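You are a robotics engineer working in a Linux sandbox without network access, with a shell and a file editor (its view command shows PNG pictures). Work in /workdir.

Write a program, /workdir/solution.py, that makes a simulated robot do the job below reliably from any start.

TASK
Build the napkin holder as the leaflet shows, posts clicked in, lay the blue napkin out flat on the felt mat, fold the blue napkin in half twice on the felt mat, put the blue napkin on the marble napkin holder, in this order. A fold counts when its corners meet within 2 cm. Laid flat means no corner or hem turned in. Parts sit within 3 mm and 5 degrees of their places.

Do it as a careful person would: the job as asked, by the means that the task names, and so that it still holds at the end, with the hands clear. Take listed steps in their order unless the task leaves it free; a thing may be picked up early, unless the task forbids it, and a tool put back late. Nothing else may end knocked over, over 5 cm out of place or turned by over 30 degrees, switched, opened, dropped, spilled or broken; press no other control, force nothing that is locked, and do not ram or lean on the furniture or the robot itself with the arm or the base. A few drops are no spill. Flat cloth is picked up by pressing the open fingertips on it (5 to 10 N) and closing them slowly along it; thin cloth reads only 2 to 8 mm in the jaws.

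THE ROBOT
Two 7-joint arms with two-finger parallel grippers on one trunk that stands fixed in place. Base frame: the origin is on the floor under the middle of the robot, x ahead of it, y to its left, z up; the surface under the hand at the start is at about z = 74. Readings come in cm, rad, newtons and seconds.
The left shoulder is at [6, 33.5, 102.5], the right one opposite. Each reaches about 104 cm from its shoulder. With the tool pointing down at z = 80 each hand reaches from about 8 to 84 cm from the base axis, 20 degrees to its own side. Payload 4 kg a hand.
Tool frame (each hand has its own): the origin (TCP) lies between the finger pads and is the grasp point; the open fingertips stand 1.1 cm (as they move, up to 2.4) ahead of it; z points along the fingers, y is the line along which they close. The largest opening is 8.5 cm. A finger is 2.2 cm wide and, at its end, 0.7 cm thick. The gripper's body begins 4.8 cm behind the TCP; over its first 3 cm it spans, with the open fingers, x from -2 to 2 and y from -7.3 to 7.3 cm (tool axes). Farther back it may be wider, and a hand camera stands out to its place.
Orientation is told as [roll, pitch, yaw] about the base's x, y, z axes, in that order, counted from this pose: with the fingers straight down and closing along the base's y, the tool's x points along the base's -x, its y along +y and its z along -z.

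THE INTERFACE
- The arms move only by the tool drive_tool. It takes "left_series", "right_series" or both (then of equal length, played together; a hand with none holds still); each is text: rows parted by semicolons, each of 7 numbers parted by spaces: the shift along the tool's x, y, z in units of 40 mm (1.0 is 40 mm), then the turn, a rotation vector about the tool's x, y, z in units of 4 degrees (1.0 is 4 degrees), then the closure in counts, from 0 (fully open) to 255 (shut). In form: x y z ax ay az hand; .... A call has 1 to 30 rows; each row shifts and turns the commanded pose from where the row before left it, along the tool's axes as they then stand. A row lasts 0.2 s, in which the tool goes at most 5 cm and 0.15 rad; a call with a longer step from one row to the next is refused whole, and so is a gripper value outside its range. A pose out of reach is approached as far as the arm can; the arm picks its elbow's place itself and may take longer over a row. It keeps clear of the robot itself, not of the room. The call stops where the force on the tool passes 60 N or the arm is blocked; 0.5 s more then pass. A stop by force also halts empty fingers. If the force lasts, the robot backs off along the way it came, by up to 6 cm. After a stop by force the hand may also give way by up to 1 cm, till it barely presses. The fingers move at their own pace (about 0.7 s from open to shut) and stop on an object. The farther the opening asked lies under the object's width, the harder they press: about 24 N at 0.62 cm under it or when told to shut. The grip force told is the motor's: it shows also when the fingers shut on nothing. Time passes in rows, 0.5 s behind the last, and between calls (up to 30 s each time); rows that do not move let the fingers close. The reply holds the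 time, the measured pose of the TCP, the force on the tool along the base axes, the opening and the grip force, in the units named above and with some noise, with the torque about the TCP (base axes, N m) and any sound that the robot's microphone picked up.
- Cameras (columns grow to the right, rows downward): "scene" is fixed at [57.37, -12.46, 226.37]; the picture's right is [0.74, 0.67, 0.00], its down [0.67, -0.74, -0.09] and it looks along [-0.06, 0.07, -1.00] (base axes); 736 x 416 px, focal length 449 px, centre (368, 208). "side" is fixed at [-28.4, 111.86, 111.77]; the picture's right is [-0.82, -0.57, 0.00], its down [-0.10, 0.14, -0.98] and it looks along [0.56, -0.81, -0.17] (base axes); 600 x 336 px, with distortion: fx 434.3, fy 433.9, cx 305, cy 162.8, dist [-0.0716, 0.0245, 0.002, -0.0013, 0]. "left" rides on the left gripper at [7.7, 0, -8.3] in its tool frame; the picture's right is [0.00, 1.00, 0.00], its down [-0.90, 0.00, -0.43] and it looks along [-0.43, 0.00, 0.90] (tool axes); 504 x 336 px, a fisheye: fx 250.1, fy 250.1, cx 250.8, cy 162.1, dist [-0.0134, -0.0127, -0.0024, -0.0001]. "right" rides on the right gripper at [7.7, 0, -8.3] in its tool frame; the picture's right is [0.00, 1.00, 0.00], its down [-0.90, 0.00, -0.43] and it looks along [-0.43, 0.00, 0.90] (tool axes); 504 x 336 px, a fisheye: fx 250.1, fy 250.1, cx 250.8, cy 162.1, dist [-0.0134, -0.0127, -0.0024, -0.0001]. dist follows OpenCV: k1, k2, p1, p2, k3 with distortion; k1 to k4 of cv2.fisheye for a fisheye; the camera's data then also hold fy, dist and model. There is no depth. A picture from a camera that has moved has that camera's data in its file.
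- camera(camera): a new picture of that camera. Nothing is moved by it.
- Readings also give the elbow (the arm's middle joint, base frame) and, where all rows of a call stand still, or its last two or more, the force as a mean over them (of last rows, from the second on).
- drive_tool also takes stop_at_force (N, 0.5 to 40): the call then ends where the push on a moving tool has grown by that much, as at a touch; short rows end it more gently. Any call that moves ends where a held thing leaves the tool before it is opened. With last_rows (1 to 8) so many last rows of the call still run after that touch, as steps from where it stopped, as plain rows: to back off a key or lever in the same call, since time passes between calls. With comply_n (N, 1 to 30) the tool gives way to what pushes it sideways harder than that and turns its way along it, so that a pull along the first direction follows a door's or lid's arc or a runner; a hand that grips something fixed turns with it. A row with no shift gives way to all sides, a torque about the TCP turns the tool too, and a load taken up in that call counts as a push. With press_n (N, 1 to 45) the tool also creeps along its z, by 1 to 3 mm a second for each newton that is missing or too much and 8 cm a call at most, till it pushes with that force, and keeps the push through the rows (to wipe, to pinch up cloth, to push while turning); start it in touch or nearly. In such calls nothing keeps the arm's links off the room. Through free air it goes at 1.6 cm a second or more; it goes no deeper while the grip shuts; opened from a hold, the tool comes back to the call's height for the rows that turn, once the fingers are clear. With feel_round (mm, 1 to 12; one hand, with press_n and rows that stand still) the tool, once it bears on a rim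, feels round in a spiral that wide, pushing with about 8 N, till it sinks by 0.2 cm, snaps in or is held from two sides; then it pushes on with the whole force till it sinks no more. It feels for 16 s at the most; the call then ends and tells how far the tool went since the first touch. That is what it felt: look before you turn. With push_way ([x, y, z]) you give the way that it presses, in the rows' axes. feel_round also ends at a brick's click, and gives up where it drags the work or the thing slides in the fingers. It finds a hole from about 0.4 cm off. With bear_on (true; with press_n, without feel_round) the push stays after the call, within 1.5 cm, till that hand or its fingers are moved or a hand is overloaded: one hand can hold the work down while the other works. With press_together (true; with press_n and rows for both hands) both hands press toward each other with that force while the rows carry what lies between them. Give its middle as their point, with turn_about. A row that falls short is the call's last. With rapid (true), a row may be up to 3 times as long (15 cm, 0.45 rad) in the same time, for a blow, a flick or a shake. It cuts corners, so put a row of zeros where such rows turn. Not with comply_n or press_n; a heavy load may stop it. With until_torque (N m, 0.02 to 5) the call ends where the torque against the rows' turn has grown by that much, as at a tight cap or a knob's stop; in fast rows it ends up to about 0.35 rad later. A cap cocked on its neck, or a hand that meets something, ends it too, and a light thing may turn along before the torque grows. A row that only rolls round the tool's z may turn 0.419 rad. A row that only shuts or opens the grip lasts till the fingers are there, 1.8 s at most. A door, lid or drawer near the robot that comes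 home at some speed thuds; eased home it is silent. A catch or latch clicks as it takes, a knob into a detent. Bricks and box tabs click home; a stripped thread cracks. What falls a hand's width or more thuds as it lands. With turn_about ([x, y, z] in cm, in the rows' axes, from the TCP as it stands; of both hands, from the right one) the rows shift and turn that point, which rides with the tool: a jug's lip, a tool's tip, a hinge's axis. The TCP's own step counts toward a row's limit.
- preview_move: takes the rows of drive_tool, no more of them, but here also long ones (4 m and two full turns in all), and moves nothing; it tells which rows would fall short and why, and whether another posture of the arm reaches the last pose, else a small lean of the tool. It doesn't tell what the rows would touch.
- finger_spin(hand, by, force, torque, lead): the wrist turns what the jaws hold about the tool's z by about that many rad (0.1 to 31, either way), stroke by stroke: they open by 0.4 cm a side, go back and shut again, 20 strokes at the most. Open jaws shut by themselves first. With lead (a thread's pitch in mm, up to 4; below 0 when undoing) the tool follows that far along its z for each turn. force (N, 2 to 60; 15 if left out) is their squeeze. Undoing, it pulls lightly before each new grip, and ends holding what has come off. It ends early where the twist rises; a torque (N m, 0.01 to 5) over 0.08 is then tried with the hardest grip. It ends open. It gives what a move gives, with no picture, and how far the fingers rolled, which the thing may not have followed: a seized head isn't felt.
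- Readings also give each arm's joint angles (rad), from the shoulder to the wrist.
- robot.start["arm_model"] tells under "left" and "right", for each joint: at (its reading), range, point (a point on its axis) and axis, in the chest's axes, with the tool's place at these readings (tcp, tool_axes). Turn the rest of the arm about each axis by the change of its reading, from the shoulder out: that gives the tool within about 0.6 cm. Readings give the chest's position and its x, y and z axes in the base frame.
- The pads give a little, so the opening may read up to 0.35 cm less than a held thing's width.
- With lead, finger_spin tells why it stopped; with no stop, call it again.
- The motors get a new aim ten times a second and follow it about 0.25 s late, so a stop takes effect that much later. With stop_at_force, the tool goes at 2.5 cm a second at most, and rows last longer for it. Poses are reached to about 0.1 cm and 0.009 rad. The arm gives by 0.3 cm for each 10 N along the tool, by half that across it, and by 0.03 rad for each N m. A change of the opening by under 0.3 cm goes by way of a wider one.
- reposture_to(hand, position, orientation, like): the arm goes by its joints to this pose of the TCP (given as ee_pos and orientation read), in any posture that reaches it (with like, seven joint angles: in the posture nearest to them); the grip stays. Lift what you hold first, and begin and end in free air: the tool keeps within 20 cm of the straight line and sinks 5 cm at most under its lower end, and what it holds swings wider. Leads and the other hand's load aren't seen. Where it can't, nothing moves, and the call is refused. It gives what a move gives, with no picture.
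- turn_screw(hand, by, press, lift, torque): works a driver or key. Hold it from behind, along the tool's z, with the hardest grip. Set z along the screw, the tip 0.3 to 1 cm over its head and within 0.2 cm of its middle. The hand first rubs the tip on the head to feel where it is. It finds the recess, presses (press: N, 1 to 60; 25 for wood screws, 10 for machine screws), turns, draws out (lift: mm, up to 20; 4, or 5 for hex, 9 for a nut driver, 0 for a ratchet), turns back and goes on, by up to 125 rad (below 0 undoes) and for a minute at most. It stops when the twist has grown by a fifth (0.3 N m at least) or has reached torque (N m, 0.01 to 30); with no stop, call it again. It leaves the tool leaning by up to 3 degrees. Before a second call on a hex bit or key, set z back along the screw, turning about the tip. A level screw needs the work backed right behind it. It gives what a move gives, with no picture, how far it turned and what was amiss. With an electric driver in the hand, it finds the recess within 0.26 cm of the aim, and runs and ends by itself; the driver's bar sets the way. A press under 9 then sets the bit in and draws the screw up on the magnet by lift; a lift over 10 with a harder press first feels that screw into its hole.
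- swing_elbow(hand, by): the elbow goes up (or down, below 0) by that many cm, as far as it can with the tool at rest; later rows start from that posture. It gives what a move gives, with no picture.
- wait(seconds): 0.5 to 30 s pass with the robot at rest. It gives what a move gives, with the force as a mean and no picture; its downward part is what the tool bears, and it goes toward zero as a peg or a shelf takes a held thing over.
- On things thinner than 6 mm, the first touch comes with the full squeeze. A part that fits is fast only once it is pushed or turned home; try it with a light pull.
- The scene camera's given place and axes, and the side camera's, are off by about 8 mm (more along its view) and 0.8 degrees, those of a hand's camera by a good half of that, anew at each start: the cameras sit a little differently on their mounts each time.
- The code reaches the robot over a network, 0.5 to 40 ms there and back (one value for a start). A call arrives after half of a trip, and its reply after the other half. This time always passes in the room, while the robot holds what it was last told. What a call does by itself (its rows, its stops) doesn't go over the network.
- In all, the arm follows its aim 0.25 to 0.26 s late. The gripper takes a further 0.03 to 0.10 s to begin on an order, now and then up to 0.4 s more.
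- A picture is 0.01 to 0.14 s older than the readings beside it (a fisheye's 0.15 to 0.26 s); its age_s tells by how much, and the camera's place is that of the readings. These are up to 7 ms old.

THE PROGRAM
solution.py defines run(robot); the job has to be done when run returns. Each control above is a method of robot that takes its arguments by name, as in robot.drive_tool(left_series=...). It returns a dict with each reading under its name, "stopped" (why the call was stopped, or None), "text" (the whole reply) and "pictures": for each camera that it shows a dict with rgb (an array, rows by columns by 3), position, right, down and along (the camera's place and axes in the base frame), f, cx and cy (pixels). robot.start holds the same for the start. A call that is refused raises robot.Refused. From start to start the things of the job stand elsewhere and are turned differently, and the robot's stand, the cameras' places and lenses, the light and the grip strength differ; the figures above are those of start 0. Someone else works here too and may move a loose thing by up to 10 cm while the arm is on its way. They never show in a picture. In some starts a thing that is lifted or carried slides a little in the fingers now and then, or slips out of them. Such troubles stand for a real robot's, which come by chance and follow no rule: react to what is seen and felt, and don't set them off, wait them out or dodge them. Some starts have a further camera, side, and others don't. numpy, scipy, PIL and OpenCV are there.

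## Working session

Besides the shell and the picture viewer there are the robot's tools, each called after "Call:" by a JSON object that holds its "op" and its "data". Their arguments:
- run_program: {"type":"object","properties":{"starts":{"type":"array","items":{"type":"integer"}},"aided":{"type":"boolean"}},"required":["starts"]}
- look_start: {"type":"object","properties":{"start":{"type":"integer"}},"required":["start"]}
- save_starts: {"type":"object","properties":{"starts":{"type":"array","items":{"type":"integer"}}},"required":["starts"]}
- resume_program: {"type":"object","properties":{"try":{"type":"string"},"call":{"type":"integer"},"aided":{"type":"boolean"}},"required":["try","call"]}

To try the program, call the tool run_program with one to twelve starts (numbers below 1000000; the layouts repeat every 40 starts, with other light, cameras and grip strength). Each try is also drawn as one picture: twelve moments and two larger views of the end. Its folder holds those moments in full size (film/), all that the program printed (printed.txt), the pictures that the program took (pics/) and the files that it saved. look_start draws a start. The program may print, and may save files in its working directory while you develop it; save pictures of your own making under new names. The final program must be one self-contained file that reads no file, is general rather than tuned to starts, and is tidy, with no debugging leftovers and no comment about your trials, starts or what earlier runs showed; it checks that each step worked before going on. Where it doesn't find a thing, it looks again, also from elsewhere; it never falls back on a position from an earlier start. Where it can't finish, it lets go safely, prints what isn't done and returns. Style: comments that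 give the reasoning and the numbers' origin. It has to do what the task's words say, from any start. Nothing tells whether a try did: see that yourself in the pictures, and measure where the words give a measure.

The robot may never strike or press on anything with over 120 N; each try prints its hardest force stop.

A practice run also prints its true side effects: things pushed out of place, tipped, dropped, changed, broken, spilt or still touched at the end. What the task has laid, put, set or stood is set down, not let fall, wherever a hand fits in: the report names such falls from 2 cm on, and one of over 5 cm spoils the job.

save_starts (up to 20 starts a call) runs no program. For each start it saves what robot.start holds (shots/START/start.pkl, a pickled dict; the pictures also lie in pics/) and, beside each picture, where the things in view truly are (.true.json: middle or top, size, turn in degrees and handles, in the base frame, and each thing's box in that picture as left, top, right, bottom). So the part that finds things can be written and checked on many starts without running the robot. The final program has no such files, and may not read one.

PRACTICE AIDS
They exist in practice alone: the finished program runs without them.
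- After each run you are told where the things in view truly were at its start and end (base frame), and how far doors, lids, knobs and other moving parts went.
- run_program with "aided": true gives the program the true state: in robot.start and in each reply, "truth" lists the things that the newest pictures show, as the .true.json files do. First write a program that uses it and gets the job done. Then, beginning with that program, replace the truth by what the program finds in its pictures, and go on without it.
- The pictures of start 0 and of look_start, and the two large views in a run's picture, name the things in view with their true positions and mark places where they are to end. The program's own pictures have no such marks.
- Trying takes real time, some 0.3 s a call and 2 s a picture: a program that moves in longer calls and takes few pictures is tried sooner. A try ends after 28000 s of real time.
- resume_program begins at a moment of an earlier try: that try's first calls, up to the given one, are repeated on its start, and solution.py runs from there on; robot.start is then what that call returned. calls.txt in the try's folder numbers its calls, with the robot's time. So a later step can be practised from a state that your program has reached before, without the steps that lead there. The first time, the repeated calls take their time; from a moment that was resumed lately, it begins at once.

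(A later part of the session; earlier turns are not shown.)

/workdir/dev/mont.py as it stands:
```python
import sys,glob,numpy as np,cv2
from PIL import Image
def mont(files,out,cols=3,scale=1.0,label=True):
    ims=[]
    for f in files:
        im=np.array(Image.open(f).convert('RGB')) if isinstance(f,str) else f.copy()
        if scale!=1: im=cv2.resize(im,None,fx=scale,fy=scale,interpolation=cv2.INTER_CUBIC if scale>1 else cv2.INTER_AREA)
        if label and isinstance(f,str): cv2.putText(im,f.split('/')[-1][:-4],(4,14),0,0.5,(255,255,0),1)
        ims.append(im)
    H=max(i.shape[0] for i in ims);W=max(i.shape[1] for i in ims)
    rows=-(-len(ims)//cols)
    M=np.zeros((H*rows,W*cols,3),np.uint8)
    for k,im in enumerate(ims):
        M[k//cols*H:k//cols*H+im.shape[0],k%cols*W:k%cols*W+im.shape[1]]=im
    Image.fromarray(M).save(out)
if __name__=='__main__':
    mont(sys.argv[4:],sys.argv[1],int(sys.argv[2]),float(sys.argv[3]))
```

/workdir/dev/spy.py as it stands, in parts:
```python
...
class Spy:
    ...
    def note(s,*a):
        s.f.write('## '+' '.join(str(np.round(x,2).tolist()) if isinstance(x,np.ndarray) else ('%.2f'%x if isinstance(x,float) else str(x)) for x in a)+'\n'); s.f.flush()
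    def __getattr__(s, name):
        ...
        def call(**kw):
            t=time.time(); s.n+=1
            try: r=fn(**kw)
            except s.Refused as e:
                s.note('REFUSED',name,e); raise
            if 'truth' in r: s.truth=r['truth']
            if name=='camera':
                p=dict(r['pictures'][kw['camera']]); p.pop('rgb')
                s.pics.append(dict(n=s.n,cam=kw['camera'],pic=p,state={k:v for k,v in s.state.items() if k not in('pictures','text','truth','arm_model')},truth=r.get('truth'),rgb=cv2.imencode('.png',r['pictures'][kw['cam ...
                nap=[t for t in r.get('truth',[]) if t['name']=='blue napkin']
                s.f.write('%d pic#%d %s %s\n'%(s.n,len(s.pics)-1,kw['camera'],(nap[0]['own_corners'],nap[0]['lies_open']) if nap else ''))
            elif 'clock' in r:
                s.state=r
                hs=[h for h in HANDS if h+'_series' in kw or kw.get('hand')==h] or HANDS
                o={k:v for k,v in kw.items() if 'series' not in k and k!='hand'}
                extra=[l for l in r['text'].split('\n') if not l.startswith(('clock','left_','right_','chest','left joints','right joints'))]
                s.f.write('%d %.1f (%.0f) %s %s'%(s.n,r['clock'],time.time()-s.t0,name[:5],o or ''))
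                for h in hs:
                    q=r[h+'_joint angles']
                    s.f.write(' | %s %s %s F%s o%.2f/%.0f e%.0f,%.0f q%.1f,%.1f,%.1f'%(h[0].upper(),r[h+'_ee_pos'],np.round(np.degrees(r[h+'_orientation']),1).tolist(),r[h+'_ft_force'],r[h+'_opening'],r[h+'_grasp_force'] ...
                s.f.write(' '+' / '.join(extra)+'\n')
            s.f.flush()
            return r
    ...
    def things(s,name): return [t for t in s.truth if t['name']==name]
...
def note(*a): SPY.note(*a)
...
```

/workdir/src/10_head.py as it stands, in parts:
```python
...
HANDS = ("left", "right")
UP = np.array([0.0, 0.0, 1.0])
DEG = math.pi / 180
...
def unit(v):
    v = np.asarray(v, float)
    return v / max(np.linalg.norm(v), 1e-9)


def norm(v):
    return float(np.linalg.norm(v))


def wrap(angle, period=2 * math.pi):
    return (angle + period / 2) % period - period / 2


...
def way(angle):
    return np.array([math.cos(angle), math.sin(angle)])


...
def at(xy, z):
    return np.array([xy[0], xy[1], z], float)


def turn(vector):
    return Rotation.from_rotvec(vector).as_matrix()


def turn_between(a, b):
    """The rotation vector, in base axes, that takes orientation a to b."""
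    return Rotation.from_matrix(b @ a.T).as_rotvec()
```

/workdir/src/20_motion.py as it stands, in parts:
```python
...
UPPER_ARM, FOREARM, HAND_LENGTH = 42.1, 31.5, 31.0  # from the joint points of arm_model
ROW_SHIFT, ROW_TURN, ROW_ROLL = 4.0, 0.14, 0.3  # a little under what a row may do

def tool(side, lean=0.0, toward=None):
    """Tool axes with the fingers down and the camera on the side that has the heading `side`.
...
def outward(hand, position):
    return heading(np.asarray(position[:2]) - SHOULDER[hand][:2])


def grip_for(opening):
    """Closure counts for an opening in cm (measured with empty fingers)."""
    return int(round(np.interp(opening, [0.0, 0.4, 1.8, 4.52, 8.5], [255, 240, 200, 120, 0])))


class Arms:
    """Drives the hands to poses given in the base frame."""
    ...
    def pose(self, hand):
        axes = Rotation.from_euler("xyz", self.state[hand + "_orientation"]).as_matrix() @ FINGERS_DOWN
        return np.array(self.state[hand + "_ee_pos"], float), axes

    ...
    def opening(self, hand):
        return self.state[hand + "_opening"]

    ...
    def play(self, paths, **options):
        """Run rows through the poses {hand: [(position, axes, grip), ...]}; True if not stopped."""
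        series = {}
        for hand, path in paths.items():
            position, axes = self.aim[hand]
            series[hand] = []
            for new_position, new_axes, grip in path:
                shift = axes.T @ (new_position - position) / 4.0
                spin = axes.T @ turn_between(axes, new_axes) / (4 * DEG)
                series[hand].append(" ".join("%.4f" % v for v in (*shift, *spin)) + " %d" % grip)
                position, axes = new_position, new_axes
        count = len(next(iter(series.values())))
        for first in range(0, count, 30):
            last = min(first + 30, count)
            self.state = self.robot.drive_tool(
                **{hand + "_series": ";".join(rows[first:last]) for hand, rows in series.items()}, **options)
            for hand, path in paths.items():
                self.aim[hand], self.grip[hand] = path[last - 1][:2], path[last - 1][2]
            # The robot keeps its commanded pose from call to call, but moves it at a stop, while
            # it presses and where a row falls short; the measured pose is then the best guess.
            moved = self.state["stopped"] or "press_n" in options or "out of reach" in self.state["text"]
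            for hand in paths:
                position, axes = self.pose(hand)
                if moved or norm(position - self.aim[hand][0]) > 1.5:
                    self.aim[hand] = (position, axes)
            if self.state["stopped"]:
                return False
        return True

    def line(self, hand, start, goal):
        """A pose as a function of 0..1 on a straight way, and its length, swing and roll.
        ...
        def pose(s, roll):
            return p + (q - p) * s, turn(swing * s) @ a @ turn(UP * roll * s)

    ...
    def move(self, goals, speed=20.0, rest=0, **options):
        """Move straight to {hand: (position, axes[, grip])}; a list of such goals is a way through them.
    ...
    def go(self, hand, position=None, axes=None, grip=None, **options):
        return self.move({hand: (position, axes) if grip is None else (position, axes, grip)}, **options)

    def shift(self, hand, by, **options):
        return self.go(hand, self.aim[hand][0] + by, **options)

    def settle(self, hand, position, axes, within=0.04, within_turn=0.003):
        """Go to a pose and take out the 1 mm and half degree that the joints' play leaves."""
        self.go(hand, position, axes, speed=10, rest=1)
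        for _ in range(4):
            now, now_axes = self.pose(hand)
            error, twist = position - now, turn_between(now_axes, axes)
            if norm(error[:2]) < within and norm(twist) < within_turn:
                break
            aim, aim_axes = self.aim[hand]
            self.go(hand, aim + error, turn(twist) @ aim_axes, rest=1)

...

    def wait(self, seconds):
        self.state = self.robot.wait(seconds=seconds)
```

```bash
cd /workdir; cat > dev/ld.py <<'EOF'
import pickle,cv2,glob,sys,numpy as np
sys.path.insert(0,'/workdir/dev')
from mont import mont
def load(d):
    P=pickle.load(open(d+'/pics.pkl','rb'))
    for p in P:
        p['rgb']=cv2.imdecode(p['rgb'],1); p['pic']['rgb']=p['rgb']
    return P
def show(d,ns,out='tmp/a.png',cols=3,scale=1,crop=None):
    P=load(d); ims=[]
    for p in P:
        if ns is None or p['n'] in ns:
            im=p['rgb'].copy()
            if crop: im=im[crop[1]:crop[3],crop[0]:crop[2]]
            if im.shape[1]>504: im=cv2.resize(im,(504,int(im.shape[0]*504/im.shape[1])),interpolation=cv2.INTER_AREA)
            im=cv2.resize(im,None,fx=scale,fy=scale,interpolation=cv2.INTER_CUBIC if scale>=1 else cv2.INTER_AREA)
            cv2.putText(im,'%d %s'%(p['n'],p['cam']),(4,14),0,0.5,(255,255,0),1); ims.append(im)
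    mont(ims,out,cols)
EOF
grep -E "heard|reach|stopped" runs/006_start17/log.txt | cut -c1-200 | sed -e 's/ F\[.*q[-0-9.,]*//' | head -30; python3 -c "
from dev.ld import *
show('runs/006_start0',[13,16,18,25,100,102,109,114,117,132,134,141],cols=4,scale=1.5,crop=(130,0,370,300))"
```

```text
4 9.6 (7) swing {'by': 20} | R [48.0, -17.95, 104.0] [0.0, -0.1, -89.8] right hand out of reach, approached as far as the arm can: row 1
25 29.1 (30) drive {'stop_at_force': 5} | R [70.19, -38.43, 79.97] [0.1, -0.2, -90.1] heard: snap / stopped in row 8 (right hand): the force on the to
28 33.8 (37) drive {'press_n': 35} | R [70.29, -38.3, 79.2] [0.2, -0.2, -90.1] heard: pop
33 39.3 (44) drive  | R [76.37, -46.87, 87.99] [0.2, -0.1, -90.1] right hand out of reach, approached as far as the arm can: row 3 (row 3: joint 4 at it
51 57.1 (62) drive {'stop_at_force': 5} | R [70.24, -61.43, 81.07] [0.0, 0.0, -89.9] stopped in row 6 (right hand): the force on the tool changed by 
53 62.0 (68) drive {'press_n': 20, 'feel_round': 4} | R [70.21, -61.76, 79.93] [-0.1, -0.3, -90.2] the right tool went since the first touch: [-0.04, -0
54 64.3 (71) drive {'press_n': 35} | R [70.27, -61.85, 79.23] [0.1, -0.4, -90.2] heard: pop
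59 69.5 (76) drive  | R [73.79, -57.12, 87.19] [0.3, -0.1, -90.2] right hand out of reach, approached as far as the arm can: row 2 (row 2: joint 4 at 
61 71.0 (77) drive  | R [74.48, -56.01, 86.53] [0.5, -0.3, -90.2] right hand out of reach, approached as far as the arm can: row 2 (row 2: joint 4 at i
62 72.2 (78) drive  | R [74.87, -55.44, 86.15] [0.6, -0.3, -90.2] right hand out of reach, approached as far as the arm can: row 1 (row 1: joint 4 at i
63 73.5 (79) drive  | R [75.44, -54.67, 85.66] [1.0, -0.4, -90.2] right hand out of reach, approached as far as the arm can: row 1 (row 1: joint 4 at 
64 74.7 (80) drive  | R [75.58, -54.4, 85.46] [1.1, -0.3, -90.2] right hand out of reach, approached as far as the arm can: row 1 (row 1: joint 4 at i
65 75.8 (80) drive  | R [75.73, -54.19, 85.32] [1.2, -0.4, -90.2] right hand out of reach, approached as far as the arm can: row 1 (row 1: joint 4 at i
67 78.5 (83) drive  | R [76.41, -53.42, 83.15] [1.3, -0.4, -89.7] right hand out of reach, approached as far as the arm can: row 3 (row 3: joint 4 at it
70 82.5 (87) drive  | R [76.13, -53.53, 85.66] [1.6, -0.8, -89.7] right hand out of reach, approached as far as the arm can: row 3 (row 3: joint 4 a
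79 93.3 (95) drive {'stop_at_force': 5} | R [46.92, -61.97, 79.18] [-0.1, 0.3, -90.1] stopped in row 9 (right hand): the force on the tool changed by a
87 119.7 (125) drive  | R [73.0, -58.77, 87.68] [0.0, -0.3, -90.1] right hand out of reach, approached as far as the arm can: row 7 (row 7: joint 4 at 
89 120.9 (126) drive  | R [73.22, -58.63, 87.49] [0.3, -0.4, -90.1] right hand out of reach, approached as far as the arm can: row 1 (row 1: joint 4 a
90 122.2 (127) drive  | R [73.49, -58.5, 87.31] [0.5, -0.5, -90.1] right hand out of reach, approached as far as the arm can: row 1 (row 1: joint 4 at
91 123.6 (128) drive  | R [73.64, -58.5, 87.06] [0.7, -0.6, -90.1] right hand out of reach, approached as far as the arm can: row 1 (row 1: joint 4 at
92 125.0 (129) drive  | R [73.83, -58.44, 86.87] [0.9, -0.6, -90.1] right hand out of reach, approached as far as the arm can: row 1 (row 1: joint 4 at
93 126.3 (130) drive  | R [73.98, -58.35, 86.74] [1.0, -0.7, -90.1] right hand out of reach, approached as far as the arm can: row 1 (row 1: joint 4 a
95 127.9 (131) drive  | R [74.45, -58.2, 85.52] [1.3, -0.5, -90.1] right hand out of reach, approached as far as the arm can: row 2 (row 2: joint 4 a
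98 131.1 (134) drive  | R [74.34, -58.09, 87.46] [1.7, -0.8, -90.0] right hand out of reach, approached as far as the arm can: row 2 (row 2: joint 4
139 172.8 (180) drive {'stop_at_force': 5} | R [62.1, -61.7, 83.78] [0.2, 0.4, -180.0] heard: snap
169 201.6 (210) drive {'stop_at_force': 5} | R [62.12, -38.31, 83.58] [0.1, 0.7, -180.0] heard: snap
```

View /workdir/tmp/a.png

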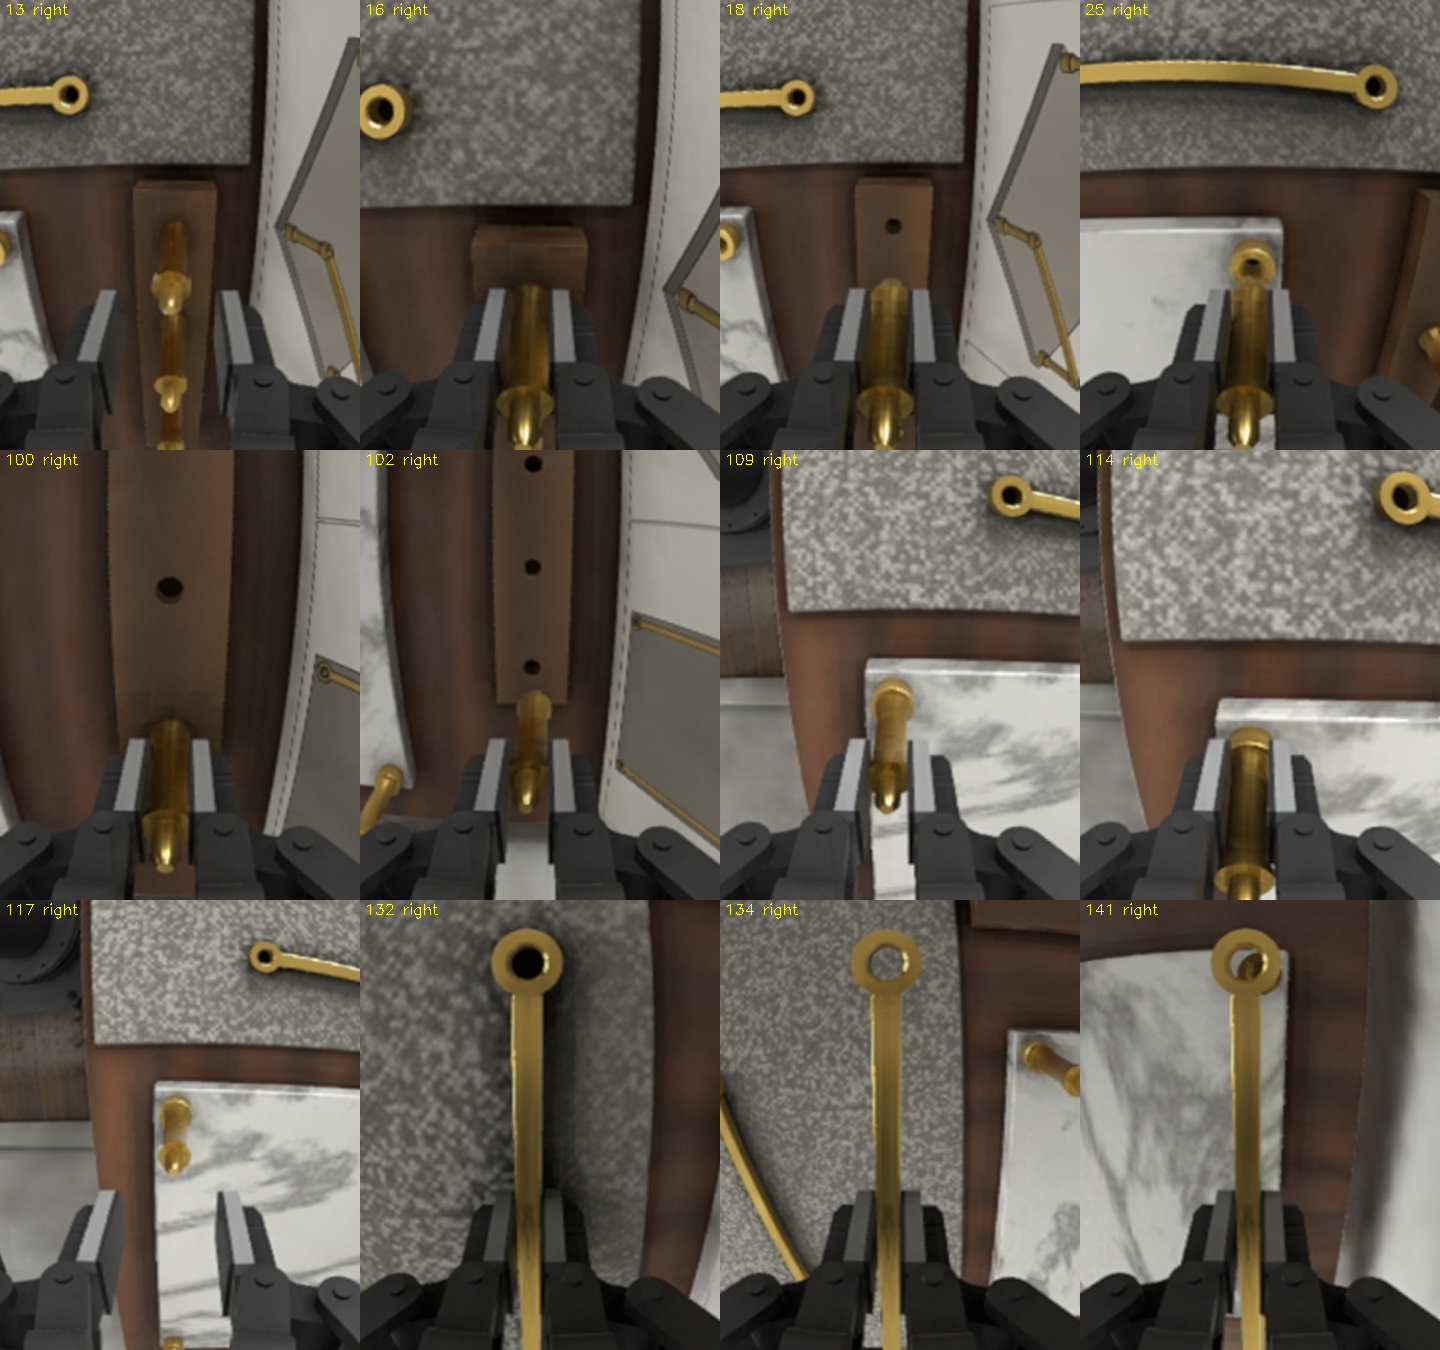

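```bash
cd /workdir; python3 - <<'EOF'
s=open('src/20_motion.py').read()
old=s[s.index("            # The robot keeps its commanded pose"):s.index("            if self.state[\"stopped\"]:\n                return False")]
new='''            # The robot keeps its commanded pose from call to call, but moves it at a stop, while it
            # presses and where a row falls short. The measured pose and the arm's give then tell it.
            moved = self.state["stopped"] or "press_n" in options or "out of reach" in self.state["text"]
            for hand in paths:
                position, axes = self.pose(hand)
                force = axes.T @ self.force(hand)
                if norm(force) > 3:
                    position = position - axes @ (force * GIVE)
                off = norm(position - self.aim[hand][0]) > 0.3 or norm(turn_between(axes, self.aim[hand][1])) > 0.02
                if moved or (off and norm(force) < 4):
                    self.aim[hand] = (position, axes)
'''
s=s.replace(old,new)
s=s.replace("ROW_SHIFT, ROW_TURN, ROW_ROLL = 4.0, 0.14, 0.3  # a little under what a row may do","ROW_SHIFT, ROW_TURN = 4.8, 0.145  # a little under what a row may do\nGIVE = np.array([0.015, 0.015, 0.03])  # cm for each N along the tool's axes")
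old=s[s.index("    def settle("):s.index("    def wait(")]
new='''    def settle(self, hand, position, axes, speed=10.0):
        """Go to a pose and take out most of the 1 mm and half degree that the joints' play leaves."""
        if not self.go(hand, position, axes, speed=speed):
            return False
        for _ in range(3):
            now, now_axes = self.pose(hand)
            error, twist = position - now, turn_between(now_axes, axes)
            if norm(error[:2]) < 0.07 and abs(error[2]) < 0.15 and norm(twist) < 0.005:
                break
            aim, aim_axes = self.aim[hand]
            self.go(hand, aim + 0.6 * error, turn(0.6 * twist) @ aim_axes)
        return True

    def tool_pose(self, hand, angles):
        """Forward kinematics from the arm model in the start readings."""
        model = self.robot.start["arm_model"][hand]
        position, axes = np.array(model["tcp"], float), np.array(model["tool_axes"], float).T
        for k in reversed(range(7)):
            swing, point = turn(unit(model["axis"][k]) * (angles[k] - model["at"][k])), np.array(model["point"][k])
            position, axes = point + swing @ (position - point), swing @ axes
        return position + self.state["chest position"], axes

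    def straighten(self, hand, swivel):
        """Set the arm's third joint, which swings the elbow, while the tool stays where it is.

        Rows leave that joint nearly as it is, so the posture then holds for the moves that follow.
        """
        angles = np.array(self.state[hand + "_joint angles"], float)
        if abs(angles[2] - swivel) < 0.15:
            return
        position, axes = self.pose(hand)

        def miss(q, third):
            p, a = self.tool_pose(hand, q)
            return np.r_[p - position, 30 * turn_between(a, axes), 30 * (q[2] - third)]

        for third in np.linspace(angles[2], swivel, 5)[1:]:
            angles = least_squares(miss, angles, args=(third,)).x
        try:
            self.state = self.robot.reposture_to(
                hand=hand, position=self.state[hand + "_ee_pos"], orientation=self.state[hand + "_orientation"],
                like=[float(wrap(q)) for q in angles])
        except self.robot.Refused:
            self.state = self.robot.swing_elbow(hand=hand, by=20)
        self.aim[hand] = self.pose(hand)

    def heard(self, sound):
        return any(line.startswith("heard") and sound in line for line in self.state["text"].split("\\n"))

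'''
s=s.replace(old,new)
open('src/20_motion.py','w').write(s)
s=open('dev/spy.py').read()
s=s.replace("q%.1f,%.1f,%.1f'%","q%.1f,%.1f,%.1f,%.1f'%").replace("q[4],q[5],q[6]","q[2],q[4],q[5],q[6]")
s=s.replace("o={k:v for k,v in kw.items() if 'series' not in k and k!='hand'}","o={k:v for k,v in kw.items() if 'series' not in k and k not in('hand','position','orientation','like')}")
s=s.replace("' / '.join(extra)+'\\n')","' / '.join(extra).replace('the force on the tool changed by as much as was asked','FORCE').split('; the commanded')[0][:170]+'\\n')")
open('dev/spy.py','w').write(s)
EOF
cat > dev/e2.py <<'EOF'
def main(robot):
    A=Arms(robot); H='right'
    def look(tag,c=H):
        note('LOOK',tag,robot.n+1); return robot.camera(camera=c)
    def inhand(name,tag):
        p,R=A.pose(H)
        T=robot.things(name)
        if not T: note('INHAND',tag,'none'); return
        t=min(T,key=lambda t:norm(np.array(t['centre'])-p))
        note('INHAND',tag,np.array(t['centre'])-p,'tilt',t['tilt'],'yaw',t['yaw'],'o',A.opening(H))
    homes={'right':np.array([45,-14,106.]),'left':np.array([45,24,106.])}
    A.move({h:(homes[h],turn(UP*(outward(h,homes[h])-outward(h,A.position(h))))@A.pose(h)[1]) for h in HANDS})
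    A.move({h:(homes[h],tool(0,20*DEG)) for h in HANDS})
    A.straighten('right',0.25); A.straighten('left',0.0)
    look('over');look('over','left');look('over','scene')
    hx,hy,_=robot.things('marble napkin holder')[0]['top']; mx,my,_=robot.things('felt mat')[0]['top']
    for side,z,lean in ((-60,96,0),(0,86,20),(70,86,0),(140,92,10)):
        S=tool(side*DEG,lean*DEG); cam=S@[7.7,0,-8.3]; al=S@[-.27,0,.96]
        hit=cam+al*((z+cam[2]-74.5)/-al[2])
        A.go(H,at(np.array([mx,my])-hit[:2],z),S); look('cal')
    A.go(H,[hx,hy-3,100],tool(90*DEG)); look('holder')
    G=tool(125*DEG,-15*DEG)
    A.go(H,[hx+14,hy+2,96],tool(125*DEG,0),grip_for(8.5)); look('posts')
    A.go(H,[hx+17,hy-6,96],tool(90*DEG,0),grip_for(8.5)); look('posts')
    socks=[(-11.75,-11.75),(-11.75,11.75),(11.75,11.75),(11.75,-11.75)]
    for i,s in enumerate(socks):
        look('x','scene')
        T=robot.things('marble napkin holder')[0]; hx,hy,_=T['top']
        sd=60 if s[0]<0 else 125
        s=np.array(s)+(hx,hy)
        for _ in range(2):
            c=sorted([t['centre'] for t in robot.things('brass post') if t['centre'][2]<78.6 and t['tilt']<10],key=lambda c:-c[1])[0]
            A.go(H,at(c,88),G,grip_for(3.0)); look('post_hover')
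        A.settle(H,at(c,85),G); look('post_near')
        A.go(H,at(c,78.8),G,speed=8); look('post_around')
        A.go(H,grip=255,rest=1); look('post_gripped'); inhand('brass post','gripped')
        A.shift(H,UP*10,speed=8); look('post_lifted'); inhand('brass post','lifted')
        S=tool(sd*DEG,-15*DEG)
        A.go(H,at(s,89),S); look('sock_hover'); inhand('brass post','hover')
        A.settle(H,at(s,85),S); look('sock_near'); inhand('brass post','near')
        A.go(H,at(s,79.3),S,speed=3,stop_at_force=6); look('inserted'); inhand('brass post','inserted')
        if i%2: 
            A.shift(H,UP*0.4,speed=0.5,stop_at_force=3,rest=2); note('pulled')
        A.go(H,grip=grip_for(3.0),rest=1); A.shift(H,UP*10); look('post_done')
        t=min(robot.things('brass post'),key=lambda t:norm(np.array(t['centre'][:2])-s)); note('POST',np.array(t['centre'])-at(s,0),t['tilt'])
    A.go(H,[hx,hy-3,100],tool(90*DEG)); look('holder_posts')
    for side in (-1,1):
        A.go(H,[mx-8,my-8,102],tool(0,20*DEG),0); look('rails'); look('x','scene')
        for _ in range(2):
            r=sorted([t for t in robot.things('brass rail') if t['centre'][2]<76],key=lambda t:t['centre'][1])[0]
            a=wrap(r['yaw']*DEG,math.pi); c=np.array(r['centre'][:2])+way(a)*3.2
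            A.go(H,at(c-way(a)*8,90),tool(a),grip_for(3.0)); look('rail_hover')
        A.go(H,at(c-way(a)*17,84),tool(a)); look('rail_back')
        A.go(H,at(c,84),tool(a)); look('rail_front')
        r=sorted([t for t in robot.things('brass rail') if t['centre'][2]<76],key=lambda t:norm(np.array(t['centre'][:2])-c))[0]
        a=wrap(r['yaw']*DEG,math.pi); c=np.array(r['centre'][:2])+way(a)*3.2
        A.settle(H,at(c,79),tool(a))
        A.go(H,at(c,77.15),speed=6); A.go(H,grip=255,rest=1); look('rail_gripped'); inhand('brass rail','gripped')
        A.shift(H,UP*12,speed=10); look('rail_lifted'); inhand('brass rail','lifted')
        g=np.array([hx+3.2,hy+side*11.75])
        A.go(H,at(g,89),tool(0));look('rail_above'); inhand('brass rail','above'); A.settle(H,at(g,86.4),tool(0)); look('rail_near'); inhand('brass rail','near')
        A.shift(H,-UP*2.6,speed=2,stop_at_force=10); look('rail_on'); inhand('brass rail','on')
        A.go(H,grip=grip_for(3.0),rest=1); A.shift(H,UP*8); look('rail_done')
        t=min(robot.things('brass rail'),key=lambda t:norm(np.array(t['centre'][:2])-g)); note('RAIL',np.array(t['centre'])-[hx,hy+side*11.75,0],t['tilt'],t['yaw'])
    A.go(H,[hx,hy-3,100],tool(90*DEG),0); look('holder_done')
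    A.go(H,homes[H],tool(0,20*DEG)); look('over2'); look('over2','left'); look('x','scene')
EOF
cat src/10_head.py src/20_motion.py dev/spy.py dev/e2.py > solution.py; python3 -m py_compile solution.py
```

```text
(no output)
```

Call:
{"op": "run_program", "data": {"starts": [0,1,3,5,6,7,11,13,17,19,20,23], "aided": true}}

```text
start 0: the program ran to its end; ended at 160 s after 189 calls; force stops 0; side effects: none; picture: runs/007_start0/film.png
truly, at the start (base frame, cm): brass rail middle [53.5, -14.9, 75.0], turned -4.0 degrees; brass rail middle [48.0, -5.3, 75.0], turned 11.0 degrees; brass post middle [70.0, -22.7, 78.3], turned 89.0 degrees; brass post middle [69.9, -28.2, 78.3], turned 89.0 degrees; brass post middle [69.8, -33.7, 78.3], turned 89.0 degrees; brass post middle [69.7, -39.2, 78.3], turned 89.0 degrees; blue napkin middle [52.0, 38.9, 76.4], its own corners [[44.2, 41.0, 74.7], [50.4, 28.2, 74.6], [50.4, 40.1, 80.2], [48.5, 51.8, 74.1]], 20% lying open; felt mat top [52.8, 2.0, 74.5], turned -90.0 degrees; marble napkin holder top [48.5, -35.0, 75.5], turned -90.0 degrees; napkin holder middle [48.5, -35.0, 75.4], turned -90.0 degrees; post block middle [69.9, -30.9, 74.8], turned -1.0 degrees; napkin holder leaflet middle [84.1, -31.0, 87.3], turned -90.0 degrees
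truly, at the end (base frame, cm): brass rail middle [48.5, -46.8, 82.3], turned 0.0 degrees; brass rail middle [48.6, -23.3, 82.3], turned 0.0 degrees; brass post middle [36.8, -46.7, 79.5], turned 20.0 degrees; brass post middle [36.8, -23.3, 79.5], turned 24.0 degrees; brass post middle [60.2, -23.3, 79.5], turned 89.0 degrees; brass post middle [60.2, -46.7, 79.5], turned 82.0 degrees; blue napkin middle [52.0, 38.9, 76.4], its own corners [[44.2, 41.0, 74.7], [50.4, 28.2, 74.6], [50.4, 40.1, 80.2], [48.5, 51.8, 74.1]], 20% lying open; felt mat top [52.8, 2.0, 74.5], turned -90.0 degrees; marble napkin holder top [48.5, -35.0, 75.5], turned -90.0 degrees; napkin holder middle [48.5, -35.0, 75.4], turned -90.0 degrees; post block middle [69.8, -30.9, 74.8], turned -1.0 degrees

start 1: the program ran to its end; ended at 168 s after 192 calls; force stops 0; side effects: none; picture: runs/007_start1/film.png
truly, at the start (base frame, cm): brass rail middle [63.0, -22.7, 75.0], turned -171.0 degrees; brass rail middle [56.7, -2.1, 75.0], turned -150.0 degrees; brass post middle [78.1, -34.2, 78.3], turned 89.0 degrees; brass post middle [78.0, -39.7, 78.3], turned 89.0 degrees; brass post middle [77.9, -45.2, 78.3], turned 89.0 degrees; brass post middle [77.9, -50.7, 78.3], turned 89.0 degrees; blue napkin middle [71.1, 32.0, 75.9], its own corners [[64.8, 30.7, 74.3], [72.5, 20.6, 74.2], [68.6, 38.1, 77.1], [67.8, 43.5, 74.1]], 19% lying open; felt mat top [62.8, -3.0, 74.5], turned -90.0 degrees; marble napkin holder top [58.5, -40.0, 75.5], turned -90.0 degrees; napkin holder middle [58.5, -40.0, 75.4], turned -90.0 degrees; post block middle [78.0, -42.4, 74.8], turned -1.0 degrees; napkin holder leaflet middle [92.9, -33.1, 87.3], turned -93.0 degrees
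truly, at the end (base frame, cm): brass rail middle [58.6, -51.7, 82.3], turned 180.0 degrees; brass rail middle [58.5, -28.2, 82.3], turned 180.0 degrees; brass post middle [46.8, -51.7, 79.5], turned 8.0 degrees; brass post middle [46.8, -28.3, 79.5], turned 24.0 degrees; brass post middle [70.2, -28.3, 79.5], turned 89.0 degrees; brass post middle [70.2, -51.7, 79.5], turned 89.0 degrees; blue napkin middle [71.1, 32.0, 75.9], its own corners [[64.8, 30.7, 74.3], [72.5, 20.6, 74.2], [68.6, 38.1, 77.1], [67.8, 43.5, 74.1]], 19% lying open; felt mat top [62.8, -3.0, 74.5], turned -90.0 degrees; marble napkin holder top [58.5, -40.0, 75.5], turned -90.0 degrees; napkin holder middle [58.5, -40.0, 75.4], turned -90.0 degrees

start 3: the program ran to its end; ended at 159 s after 188 calls; force stops 0; side effects: none; picture: runs/007_start3/film.png
truly, at the start (base frame, cm): brass rail middle [42.4, 4.8, 75.0], turned 21.0 degrees; brass rail middle [46.8, -6.3, 75.0], turned 9.0 degrees; brass post middle [65.0, -24.4, 78.3], turned 93.0 degrees; brass post middle [65.2, -29.9, 78.3], turned 93.0 degrees; brass post middle [65.4, -35.4, 78.3], turned 93.0 degrees; brass post middle [65.7, -40.9, 78.3], turned 93.0 degrees; blue napkin middle [44.2, 38.3, 76.4], its own corners [[38.2, 38.1, 74.5], [45.7, 27.9, 74.2], [41.2, 33.4, 80.0], [39.7, 52.3, 74.1]], 17% lying open; felt mat top [47.8, 2.0, 74.5], turned -90.0 degrees; marble napkin holder top [43.5, -35.0, 75.5], turned -90.0 degrees; napkin holder middle [43.5, -35.0, 75.4], turned -90.0 degrees; post block middle [65.3, -32.6, 74.8], turned 3.0 degrees; napkin holder leaflet middle [79.1, -31.0, 87.3], turned -90.0 degrees
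truly, at the end (base frame, cm): brass rail middle [43.7, -23.5, 80.0], turned -1.0 degrees; brass rail middle [43.5, -46.7, 82.3], turned 0.0 degrees; brass post middle [31.8, -46.7, 79.5], turned 27.0 degrees; brass post middle [32.1, -23.4, 79.6], turned 28.0 degrees; brass post middle [53.9, -19.2, 76.0], turned -33.0 degrees; brass post middle [55.2, -46.7, 79.5], turned 93.0 degrees; blue napkin middle [44.2, 38.3, 76.4], its own corners [[38.2, 38.1, 74.5], [45.7, 27.9, 74.2], [41.2, 33.4, 80.0], [39.7, 52.3, 74.1]], 17% lying open; felt mat top [47.8, 2.0, 74.5], turned -90.0 degrees; marble napkin holder top [43.5, -35.0, 75.5], turned -90.0 degrees; napkin holder middle [43.5, -35.0, 75.4], turned -90.0 degrees; post block middle [65.3, -32.6, 74.8], turned 3.0 degrees; napkin holder leaflet middle [79.1, -31.0, 87.3], turned -90.0 degrees

start 5: the program ran to its end; ended at 170 s after 200 calls; force stops 0; side effects: none; picture: runs/007_start5/film.png
truly, at the start (base frame, cm): brass rail middle [61.6, -20.2, 75.0], turned -177.0 degrees; brass rail middle [52.9, -9.0, 75.0], turned -162.0 degrees; brass post middle [73.8, -30.2, 78.3], turned 95.0 degrees; brass post middle [74.3, -35.6, 78.3], turned 95.0 degrees; brass post middle [74.8, -41.1, 78.3], turned 95.0 degrees; brass post middle [75.3, -46.6, 78.3], turned 95.0 degrees; blue napkin middle [63.8, 32.1, 75.9], its own corners [[57.1, 30.5, 74.1], [67.6, 22.1, 74.1], [60.9, 41.1, 76.5], [55.1, 42.0, 74.1]], 19% lying open; felt mat top [57.8, -3.0, 74.5], turned -90.0 degrees; marble napkin holder top [53.5, -40.0, 75.5], turned -90.0 degrees; napkin holder middle [53.5, -40.0, 75.4], turned -90.0 degrees; post block middle [74.6, -38.4, 74.8], turned 5.0 degrees
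truly, at the end (base frame, cm): brass rail middle [53.6, -51.7, 82.3], turned 180.0 degrees; brass rail middle [53.4, -28.3, 82.3], turned 180.0 degrees; brass post middle [41.8, -51.7, 79.5], turned 30.0 degrees; brass post middle [41.8, -28.3, 79.5], turned 31.0 degrees; brass post middle [65.2, -28.3, 79.5], turned 97.0 degrees; brass post middle [65.2, -51.7, 79.5], turned 94.0 degrees; blue napkin middle [63.8, 32.1, 75.9], its own corners [[57.1, 30.5, 74.1], [67.6, 22.1, 74.1], [60.9, 41.1, 76.5], [55.1, 42.0, 74.1]], 19% lying open; felt mat top [57.8, -3.0, 74.5], turned -90.0 degrees; marble napkin holder top [53.5, -40.0, 75.5], turned -90.0 degrees; napkin holder middle [53.5, -40.0, 75.4], turned -90.0 degrees

start 6: the program ran to its end; ended at 174 s after 194 calls; force stops 0; side effects: none; picture: runs/007_start6/film.png
truly, at the start (base frame, cm): brass rail middle [43.4, -24.2, 75.0], turned -1.0 degrees; brass rail middle [42.9, -9.9, 75.0], turned -50.0 degrees; brass post middle [65.9, -36.2, 78.3], turned 89.0 degrees; brass post middle [65.8, -41.7, 78.3], turned 89.0 degrees; brass post middle [65.7, -47.2, 78.3], turned 89.0 degrees; brass post middle [65.6, -52.7, 78.3], turned 89.0 degrees; blue napkin middle [51.4, 28.9, 76.0], its own corners [[43.2, 29.2, 74.5], [53.3, 18.9, 74.1], [56.5, 37.4, 75.0], [44.7, 38.9, 74.1]], 20% lying open; felt mat top [47.8, -8.0, 74.5], turned -90.0 degrees; marble napkin holder top [43.5, -45.0, 75.5], turned -90.0 degrees; napkin holder middle [43.5, -45.0, 75.4], turned -90.0 degrees; post block middle [65.7, -44.4, 74.8], turned -1.0 degrees; napkin holder leaflet middle [79.1, -41.0, 87.3], turned -90.0 degrees
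truly, at the end (base frame, cm): brass rail middle [43.6, -56.7, 82.3], turned 0.0 degrees; brass rail middle [43.6, -33.2, 82.3], turned 0.0 degrees; brass post middle [31.8, -56.7, 79.5], turned 24.0 degrees; brass post middle [31.8, -33.3, 79.5], turned 23.0 degrees; brass post middle [55.2, -33.3, 79.5], turned 88.0 degrees; brass post middle [55.2, -56.7, 79.5], turned 70.0 degrees; blue napkin middle [51.4, 28.9, 76.0], its own corners [[43.2, 29.2, 74.5], [53.3, 18.9, 74.1], [56.5, 37.4, 75.0], [44.7, 38.9, 74.1]], 20% lying open; felt mat top [47.8, -8.0, 74.5], turned -90.0 degrees; marble napkin holder top [43.5, -45.0, 75.5], turned -90.0 degrees; napkin holder middle [43.5, -45.0, 75.4], turned -90.0 degrees

start 7: the program ran to its end; ended at 164 s after 184 calls; force stops 0; side effects: none; picture: runs/007_start7/film.png
truly, at the start (base frame, cm): brass rail middle [52.3, -26.9, 75.0], turned -178.0 degrees; brass rail middle [62.4, -19.3, 75.0], turned 175.0 degrees; brass post middle [71.0, -38.6, 78.3], turned 93.0 degrees; brass post middle [71.2, -44.1, 78.3], turned 93.0 degrees; brass post middle [71.5, -49.6, 78.3], turned 93.0 degrees; brass post middle [71.7, -55.1, 78.3], turned 93.0 degrees; blue napkin middle [54.4, 21.0, 76.2], its own corners [[47.3, 24.0, 74.1], [53.2, 10.8, 74.1], [52.0, 20.9, 79.4], [53.6, 32.8, 74.1]], 17% lying open; felt mat top [57.8, -13.0, 74.5], turned -90.0 degrees; marble napkin holder top [53.5, -50.0, 75.5], turned -90.0 degrees; napkin holder middle [53.5, -50.0, 75.4], turned -90.0 degrees
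truly, at the end (base frame, cm): brass rail middle [53.5, -61.8, 82.3], turned 180.0 degrees; brass rail middle [53.6, -38.3, 82.3], turned 180.0 degrees; brass post middle [41.8, -61.7, 79.5], turned 27.0 degrees; brass post middle [41.8, -38.3, 79.5], turned 27.0 degrees; brass post middle [65.2, -38.3, 79.5], turned 91.0 degrees; brass post middle [65.2, -61.7, 79.5], turned 92.0 degrees; blue napkin middle [54.4, 21.0, 76.2], its own corners [[47.3, 24.0, 74.1], [53.2, 10.8, 74.1], [52.0, 20.9, 79.4], [53.6, 32.8, 74.1]], 17% lying open; felt mat top [57.8, -13.0, 74.5], turned -90.0 degrees; marble napkin holder top [53.5, -50.0, 75.5], turned -90.0 degrees

start 11: the program ran to its end; ended at 164 s after 199 calls; force stops 0; side effects: none; picture: runs/007_start11/film.png
truly, at the start (base frame, cm): brass rail middle [52.9, -19.6, 75.0], turned 170.0 degrees; brass rail middle [43.1, -8.2, 75.0], turned -3.0 degrees; brass post middle [63.6, -31.8, 78.3], turned 94.0 degrees; brass post middle [63.9, -37.3, 78.3], turned 94.0 degrees; brass post middle [64.3, -42.8, 78.3], turned 94.0 degrees; brass post middle [64.6, -48.3, 78.3], turned 94.0 degrees; blue napkin middle [45.9, 32.5, 76.0], its own corners [[37.5, 36.5, 74.1], [42.4, 22.9, 74.2], [52.5, 40.4, 74.9], [44.2, 45.0, 74.1]], 20% lying open; felt mat top [47.8, -3.0, 74.5], turned -90.0 degrees; marble napkin holder top [43.5, -40.0, 75.5], turned -90.0 degrees; napkin holder middle [43.5, -40.0, 75.4], turned -90.0 degrees; post block middle [64.1, -40.0, 74.8], turned 4.0 degrees; napkin holder leaflet middle [80.3, -36.1, 87.3], turned -90.0 degrees
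truly, at the end (base frame, cm): brass rail middle [43.7, -51.8, 80.3], turned -179.0 degrees; brass rail middle [43.7, -28.5, 80.0], turned 1.0 degrees; brass post middle [35.0, -49.4, 76.7], turned -87.0 degrees; brass post middle [35.5, -25.8, 74.7], turned 100.0 degrees; brass post middle [55.2, -28.3, 79.5], turned 94.0 degrees; brass post middle [55.2, -51.7, 79.5], turned 100.0 degrees; blue napkin middle [45.9, 32.5, 76.0], its own corners [[37.5, 36.5, 74.1], [42.4, 22.9, 74.2], [52.5, 40.4, 74.9], [44.2, 45.0, 74.1]], 20% lying open; felt mat top [47.8, -3.0, 74.5], turned -90.0 degrees; marble napkin holder top [43.5, -40.0, 75.5], turned -90.0 degrees; napkin holder middle [43.5, -40.0, 75.4], turned -90.0 degrees; post block middle [63.9, -40.1, 74.8], turned 3.0 degrees

start 13: the program ran to its end; ended at 167 s after 195 calls; force stops 0; side effects: none; picture: runs/007_start13/film.png
truly, at the start (base frame, cm): brass rail middle [63.2, -19.0, 75.0], turned -12.0 degrees; brass rail middle [60.0, -27.9, 75.0], turned -168.0 degrees; brass post middle [72.1, -37.5, 78.3], turned 94.0 degrees; brass post middle [72.4, -43.0, 78.3], turned 94.0 degrees; brass post middle [72.8, -48.5, 78.3], turned 94.0 degrees; brass post middle [73.1, -54.0, 78.3], turned 94.0 degrees; blue napkin middle [60.3, 20.6, 76.1], its own corners [[52.2, 19.8, 74.3], [62.4, 10.1, 74.2], [63.7, 29.8, 75.2], [56.5, 33.0, 74.1]], 19% lying open; felt mat top [57.8, -13.0, 74.5], turned -90.0 degrees; marble napkin holder top [53.5, -50.0, 75.5], turned -90.0 degrees; napkin holder middle [53.5, -50.0, 75.4], turned -90.0 degrees
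truly, at the end (base frame, cm): brass rail middle [53.5, -38.3, 82.3], turned 0.0 degrees; brass rail middle [53.8, -61.9, 80.0], turned -179.0 degrees; brass post middle [40.7, -67.0, 74.7], turned -13.0 degrees; brass post middle [41.8, -38.3, 79.5], turned 29.0 degrees; brass post middle [65.2, -38.3, 79.5], turned 85.0 degrees; brass post middle [65.2, -61.7, 79.5], turned 93.0 degrees; blue napkin middle [60.3, 20.6, 76.1], its own corners [[52.2, 19.8, 74.3], [62.4, 10.1, 74.2], [63.7, 29.8, 75.2], [56.5, 33.0, 74.1]], 19% lying open; felt mat top [57.8, -13.0, 74.5], turned -90.0 degrees; marble napkin holder top [53.5, -50.0, 75.5], turned -90.0 degrees

start 17: the program ran to its end; ended at 170 s after 196 calls; force stops 0; side effects: none; picture: runs/007_start17/film.png
truly, at the start (base frame, cm): brass rail middle [59.5, -26.3, 75.0], turned 4.0 degrees; brass rail middle [59.3, -10.6, 75.0], turned 57.0 degrees; brass post middle [75.8, -41.8, 78.3], turned 100.0 degrees; brass post middle [76.8, -47.3, 78.3], turned 100.0 degrees; brass post middle [77.7, -52.7, 78.3], turned 100.0 degrees; brass post middle [78.6, -58.1, 78.3], turned 100.0 degrees; blue napkin middle [69.3, 23.6, 76.4], its own corners [[63.0, 25.0, 74.1], [69.6, 13.1, 74.3], [65.1, 26.5, 78.8], [68.6, 37.8, 74.1]], 17% lying open; felt mat top [62.8, -13.0, 74.5], turned -90.0 degrees; marble napkin holder top [58.5, -50.0, 75.5], turned -90.0 degrees; napkin holder middle [58.5, -50.0, 75.4], turned -90.0 degrees
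truly, at the end (base frame, cm): brass rail middle [58.6, -61.7, 82.3], turned 0.0 degrees; brass rail middle [58.5, -38.4, 82.3], turned 0.0 degrees; brass post middle [46.8, -61.7, 79.5], turned 35.0 degrees; brass post middle [46.8, -38.3, 79.5], turned 35.0 degrees; brass post middle [70.2, -38.3, 79.5], turned 100.0 degrees; brass post middle [70.2, -61.7, 79.5], turned 100.0 degrees; blue napkin middle [69.3, 23.6, 76.4], its own corners [[63.0, 25.0, 74.1], [69.6, 13.1, 74.3], [65.1, 26.5, 78.8], [68.6, 37.8, 74.1]], 17% lying open; felt mat top [62.8, -13.0, 74.5], turned -90.0 degrees; marble napkin holder top [58.5, -50.0, 75.5], turned -90.0 degrees

start 19: the program ran to its end; ended at 174 s after 197 calls; force stops 0; side effects: none; picture: runs/007_start19/film.png
truly, at the start (base frame, cm): brass rail middle [44.0, -11.6, 75.0], turned 77.0 degrees; brass rail middle [62.8, -15.8, 75.0], turned -149.0 degrees; brass post middle [75.3, -33.2, 78.3], turned 84.0 degrees; brass post middle [74.7, -38.7, 78.3], turned 84.0 degrees; brass post middle [74.1, -44.1, 78.3], turned 84.0 degrees; brass post middle [73.6, -49.6, 78.3], turned 84.0 degrees; blue napkin middle [58.8, 27.7, 76.3], its own corners [[51.3, 26.3, 74.1], [60.6, 15.6, 74.2], [58.7, 27.9, 82.4], [55.2, 40.3, 74.1]], 22% lying open; felt mat top [57.8, -8.0, 74.5], turned -90.0 degrees; marble napkin holder top [53.5, -45.0, 75.5], turned -90.0 degrees; napkin holder middle [53.5, -45.0, 75.4], turned -90.0 degrees; post block middle [74.4, -41.4, 74.8], turned -6.0 degrees; napkin holder leaflet middle [89.7, -39.0, 87.3], turned -91.0 degrees
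truly, at the end (base frame, cm): brass rail middle [53.4, -33.2, 82.3], turned 0.0 degrees; brass rail middle [53.5, -56.7, 82.3], turned 180.0 degrees; brass post middle [41.8, -56.7, 79.5], turned 18.0 degrees; brass post middle [41.8, -33.3, 79.5], turned 18.0 degrees; brass post middle [65.2, -33.3, 79.5], turned 76.0 degrees; brass post middle [65.2, -56.7, 79.5], turned 83.0 degrees; blue napkin middle [58.8, 27.7, 76.3], its own corners [[51.3, 26.3, 74.1], [60.6, 15.6, 74.2], [58.7, 27.9, 82.4], [55.2, 40.3, 74.1]], 22% lying open; felt mat top [57.8, -8.0, 74.5], turned -90.0 degrees; marble napkin holder top [53.5, -45.0, 75.5], turned -90.0 degrees; napkin holder middle [53.5, -45.0, 75.4], turned -90.0 degrees

start 20: the program ran to its end; ended at 168 s after 190 calls; force stops 0; side effects: none; picture: runs/007_start20/film.png
truly, at the start (base frame, cm): brass rail middle [56.4, -26.6, 75.0], turned -8.0 degrees; brass rail middle [60.3, -16.5, 75.0], turned -169.0 degrees; brass post middle [76.4, -41.3, 78.3], turned 99.0 degrees; brass post middle [77.3, -46.7, 78.3], turned 99.0 degrees; brass post middle [78.1, -52.1, 78.3], turned 99.0 degrees; brass post middle [79.0, -57.5, 78.3], turned 99.0 degrees; blue napkin middle [60.9, 20.7, 76.1], its own corners [[53.0, 22.3, 74.3], [60.8, 10.5, 74.1], [57.9, 20.0, 80.4], [58.7, 32.2, 74.1]], 17% lying open; felt mat top [62.8, -13.0, 74.5], turned -90.0 degrees; marble napkin holder top [58.5, -50.0, 75.5], turned -90.0 degrees
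truly, at the end (base frame, cm): brass rail middle [58.8, -63.1, 80.0], turned 7.0 degrees; brass rail middle [58.4, -38.3, 82.3], turned 180.0 degrees; brass post middle [52.0, -59.0, 76.3], turned 133.0 degrees; brass post middle [46.8, -38.3, 79.5], turned 34.0 degrees; brass post middle [70.2, -38.3, 79.5], turned 100.0 degrees; brass post middle [70.2, -61.7, 79.5], turned 100.0 degrees; blue napkin middle [60.9, 20.7, 76.1], its own corners [[53.0, 22.3, 74.3], [60.8, 10.5, 74.1], [57.9, 20.0, 80.4], [58.7, 32.2, 74.1]], 17% lying open; felt mat top [62.8, -13.0, 74.5], turned -90.0 degrees; marble napkin holder top [58.5, -50.0, 75.5], turned -90.0 degrees

start 23: the program ran to its end; ended at 168 s after 192 calls; force stops 0; side effects: none; picture: runs/007_start23/film.png
truly, at the start (base frame, cm): brass rail middle [53.4, -29.2, 75.0], turned 2.0 degrees; brass rail middle [50.4, -11.4, 75.0], turned 161.0 degrees; brass post middle [67.4, -45.4, 78.3], turned 88.0 degrees; brass post middle [67.2, -50.9, 78.3], turned 88.0 degrees; brass post middle [67.0, -56.4, 78.3], turned 88.0 degrees; brass post middle [66.8, -61.9, 78.3], turned 88.0 degrees; blue napkin middle [47.6, 23.3, 76.2], its own corners [[41.5, 24.5, 74.3], [46.8, 13.3, 74.1], [43.5, 20.0, 80.1], [48.4, 37.3, 74.1]], 17% lying open; felt mat top [52.8, -13.0, 74.5], turned -90.0 degrees; marble napkin holder top [48.5, -50.0, 75.5], turned -90.0 degrees; napkin holder middle [48.5, -50.0, 75.4], turned -90.0 degrees; post block middle [67.1, -53.7, 74.8], turned -2.0 degrees; napkin holder leaflet middle [84.3, -44.9, 87.3], turned -91.0 degrees
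truly, at the end (base frame, cm): brass rail middle [48.3, -61.8, 80.3], turned -1.0 degrees; brass rail middle [48.6, -38.3, 82.3], turned 180.0 degrees; brass post middle [36.8, -61.7, 79.5], turned 22.0 degrees; brass post middle [36.8, -38.3, 79.5], turned 11.0 degrees; brass post middle [60.2, -38.3, 79.5], turned 86.0 degrees; brass post middle [58.0, -58.3, 76.7], turned 25.0 degrees; blue napkin middle [47.6, 23.3, 76.2], its own corners [[41.5, 24.5, 74.3], [46.8, 13.3, 74.1], [43.5, 20.0, 80.1], [48.4, 37.3, 74.1]], 17% lying open; felt mat top [52.8, -13.0, 74.5], turned -90.0 degrees; marble napkin holder top [48.5, -50.0, 75.5], turned -90.0 degrees
```

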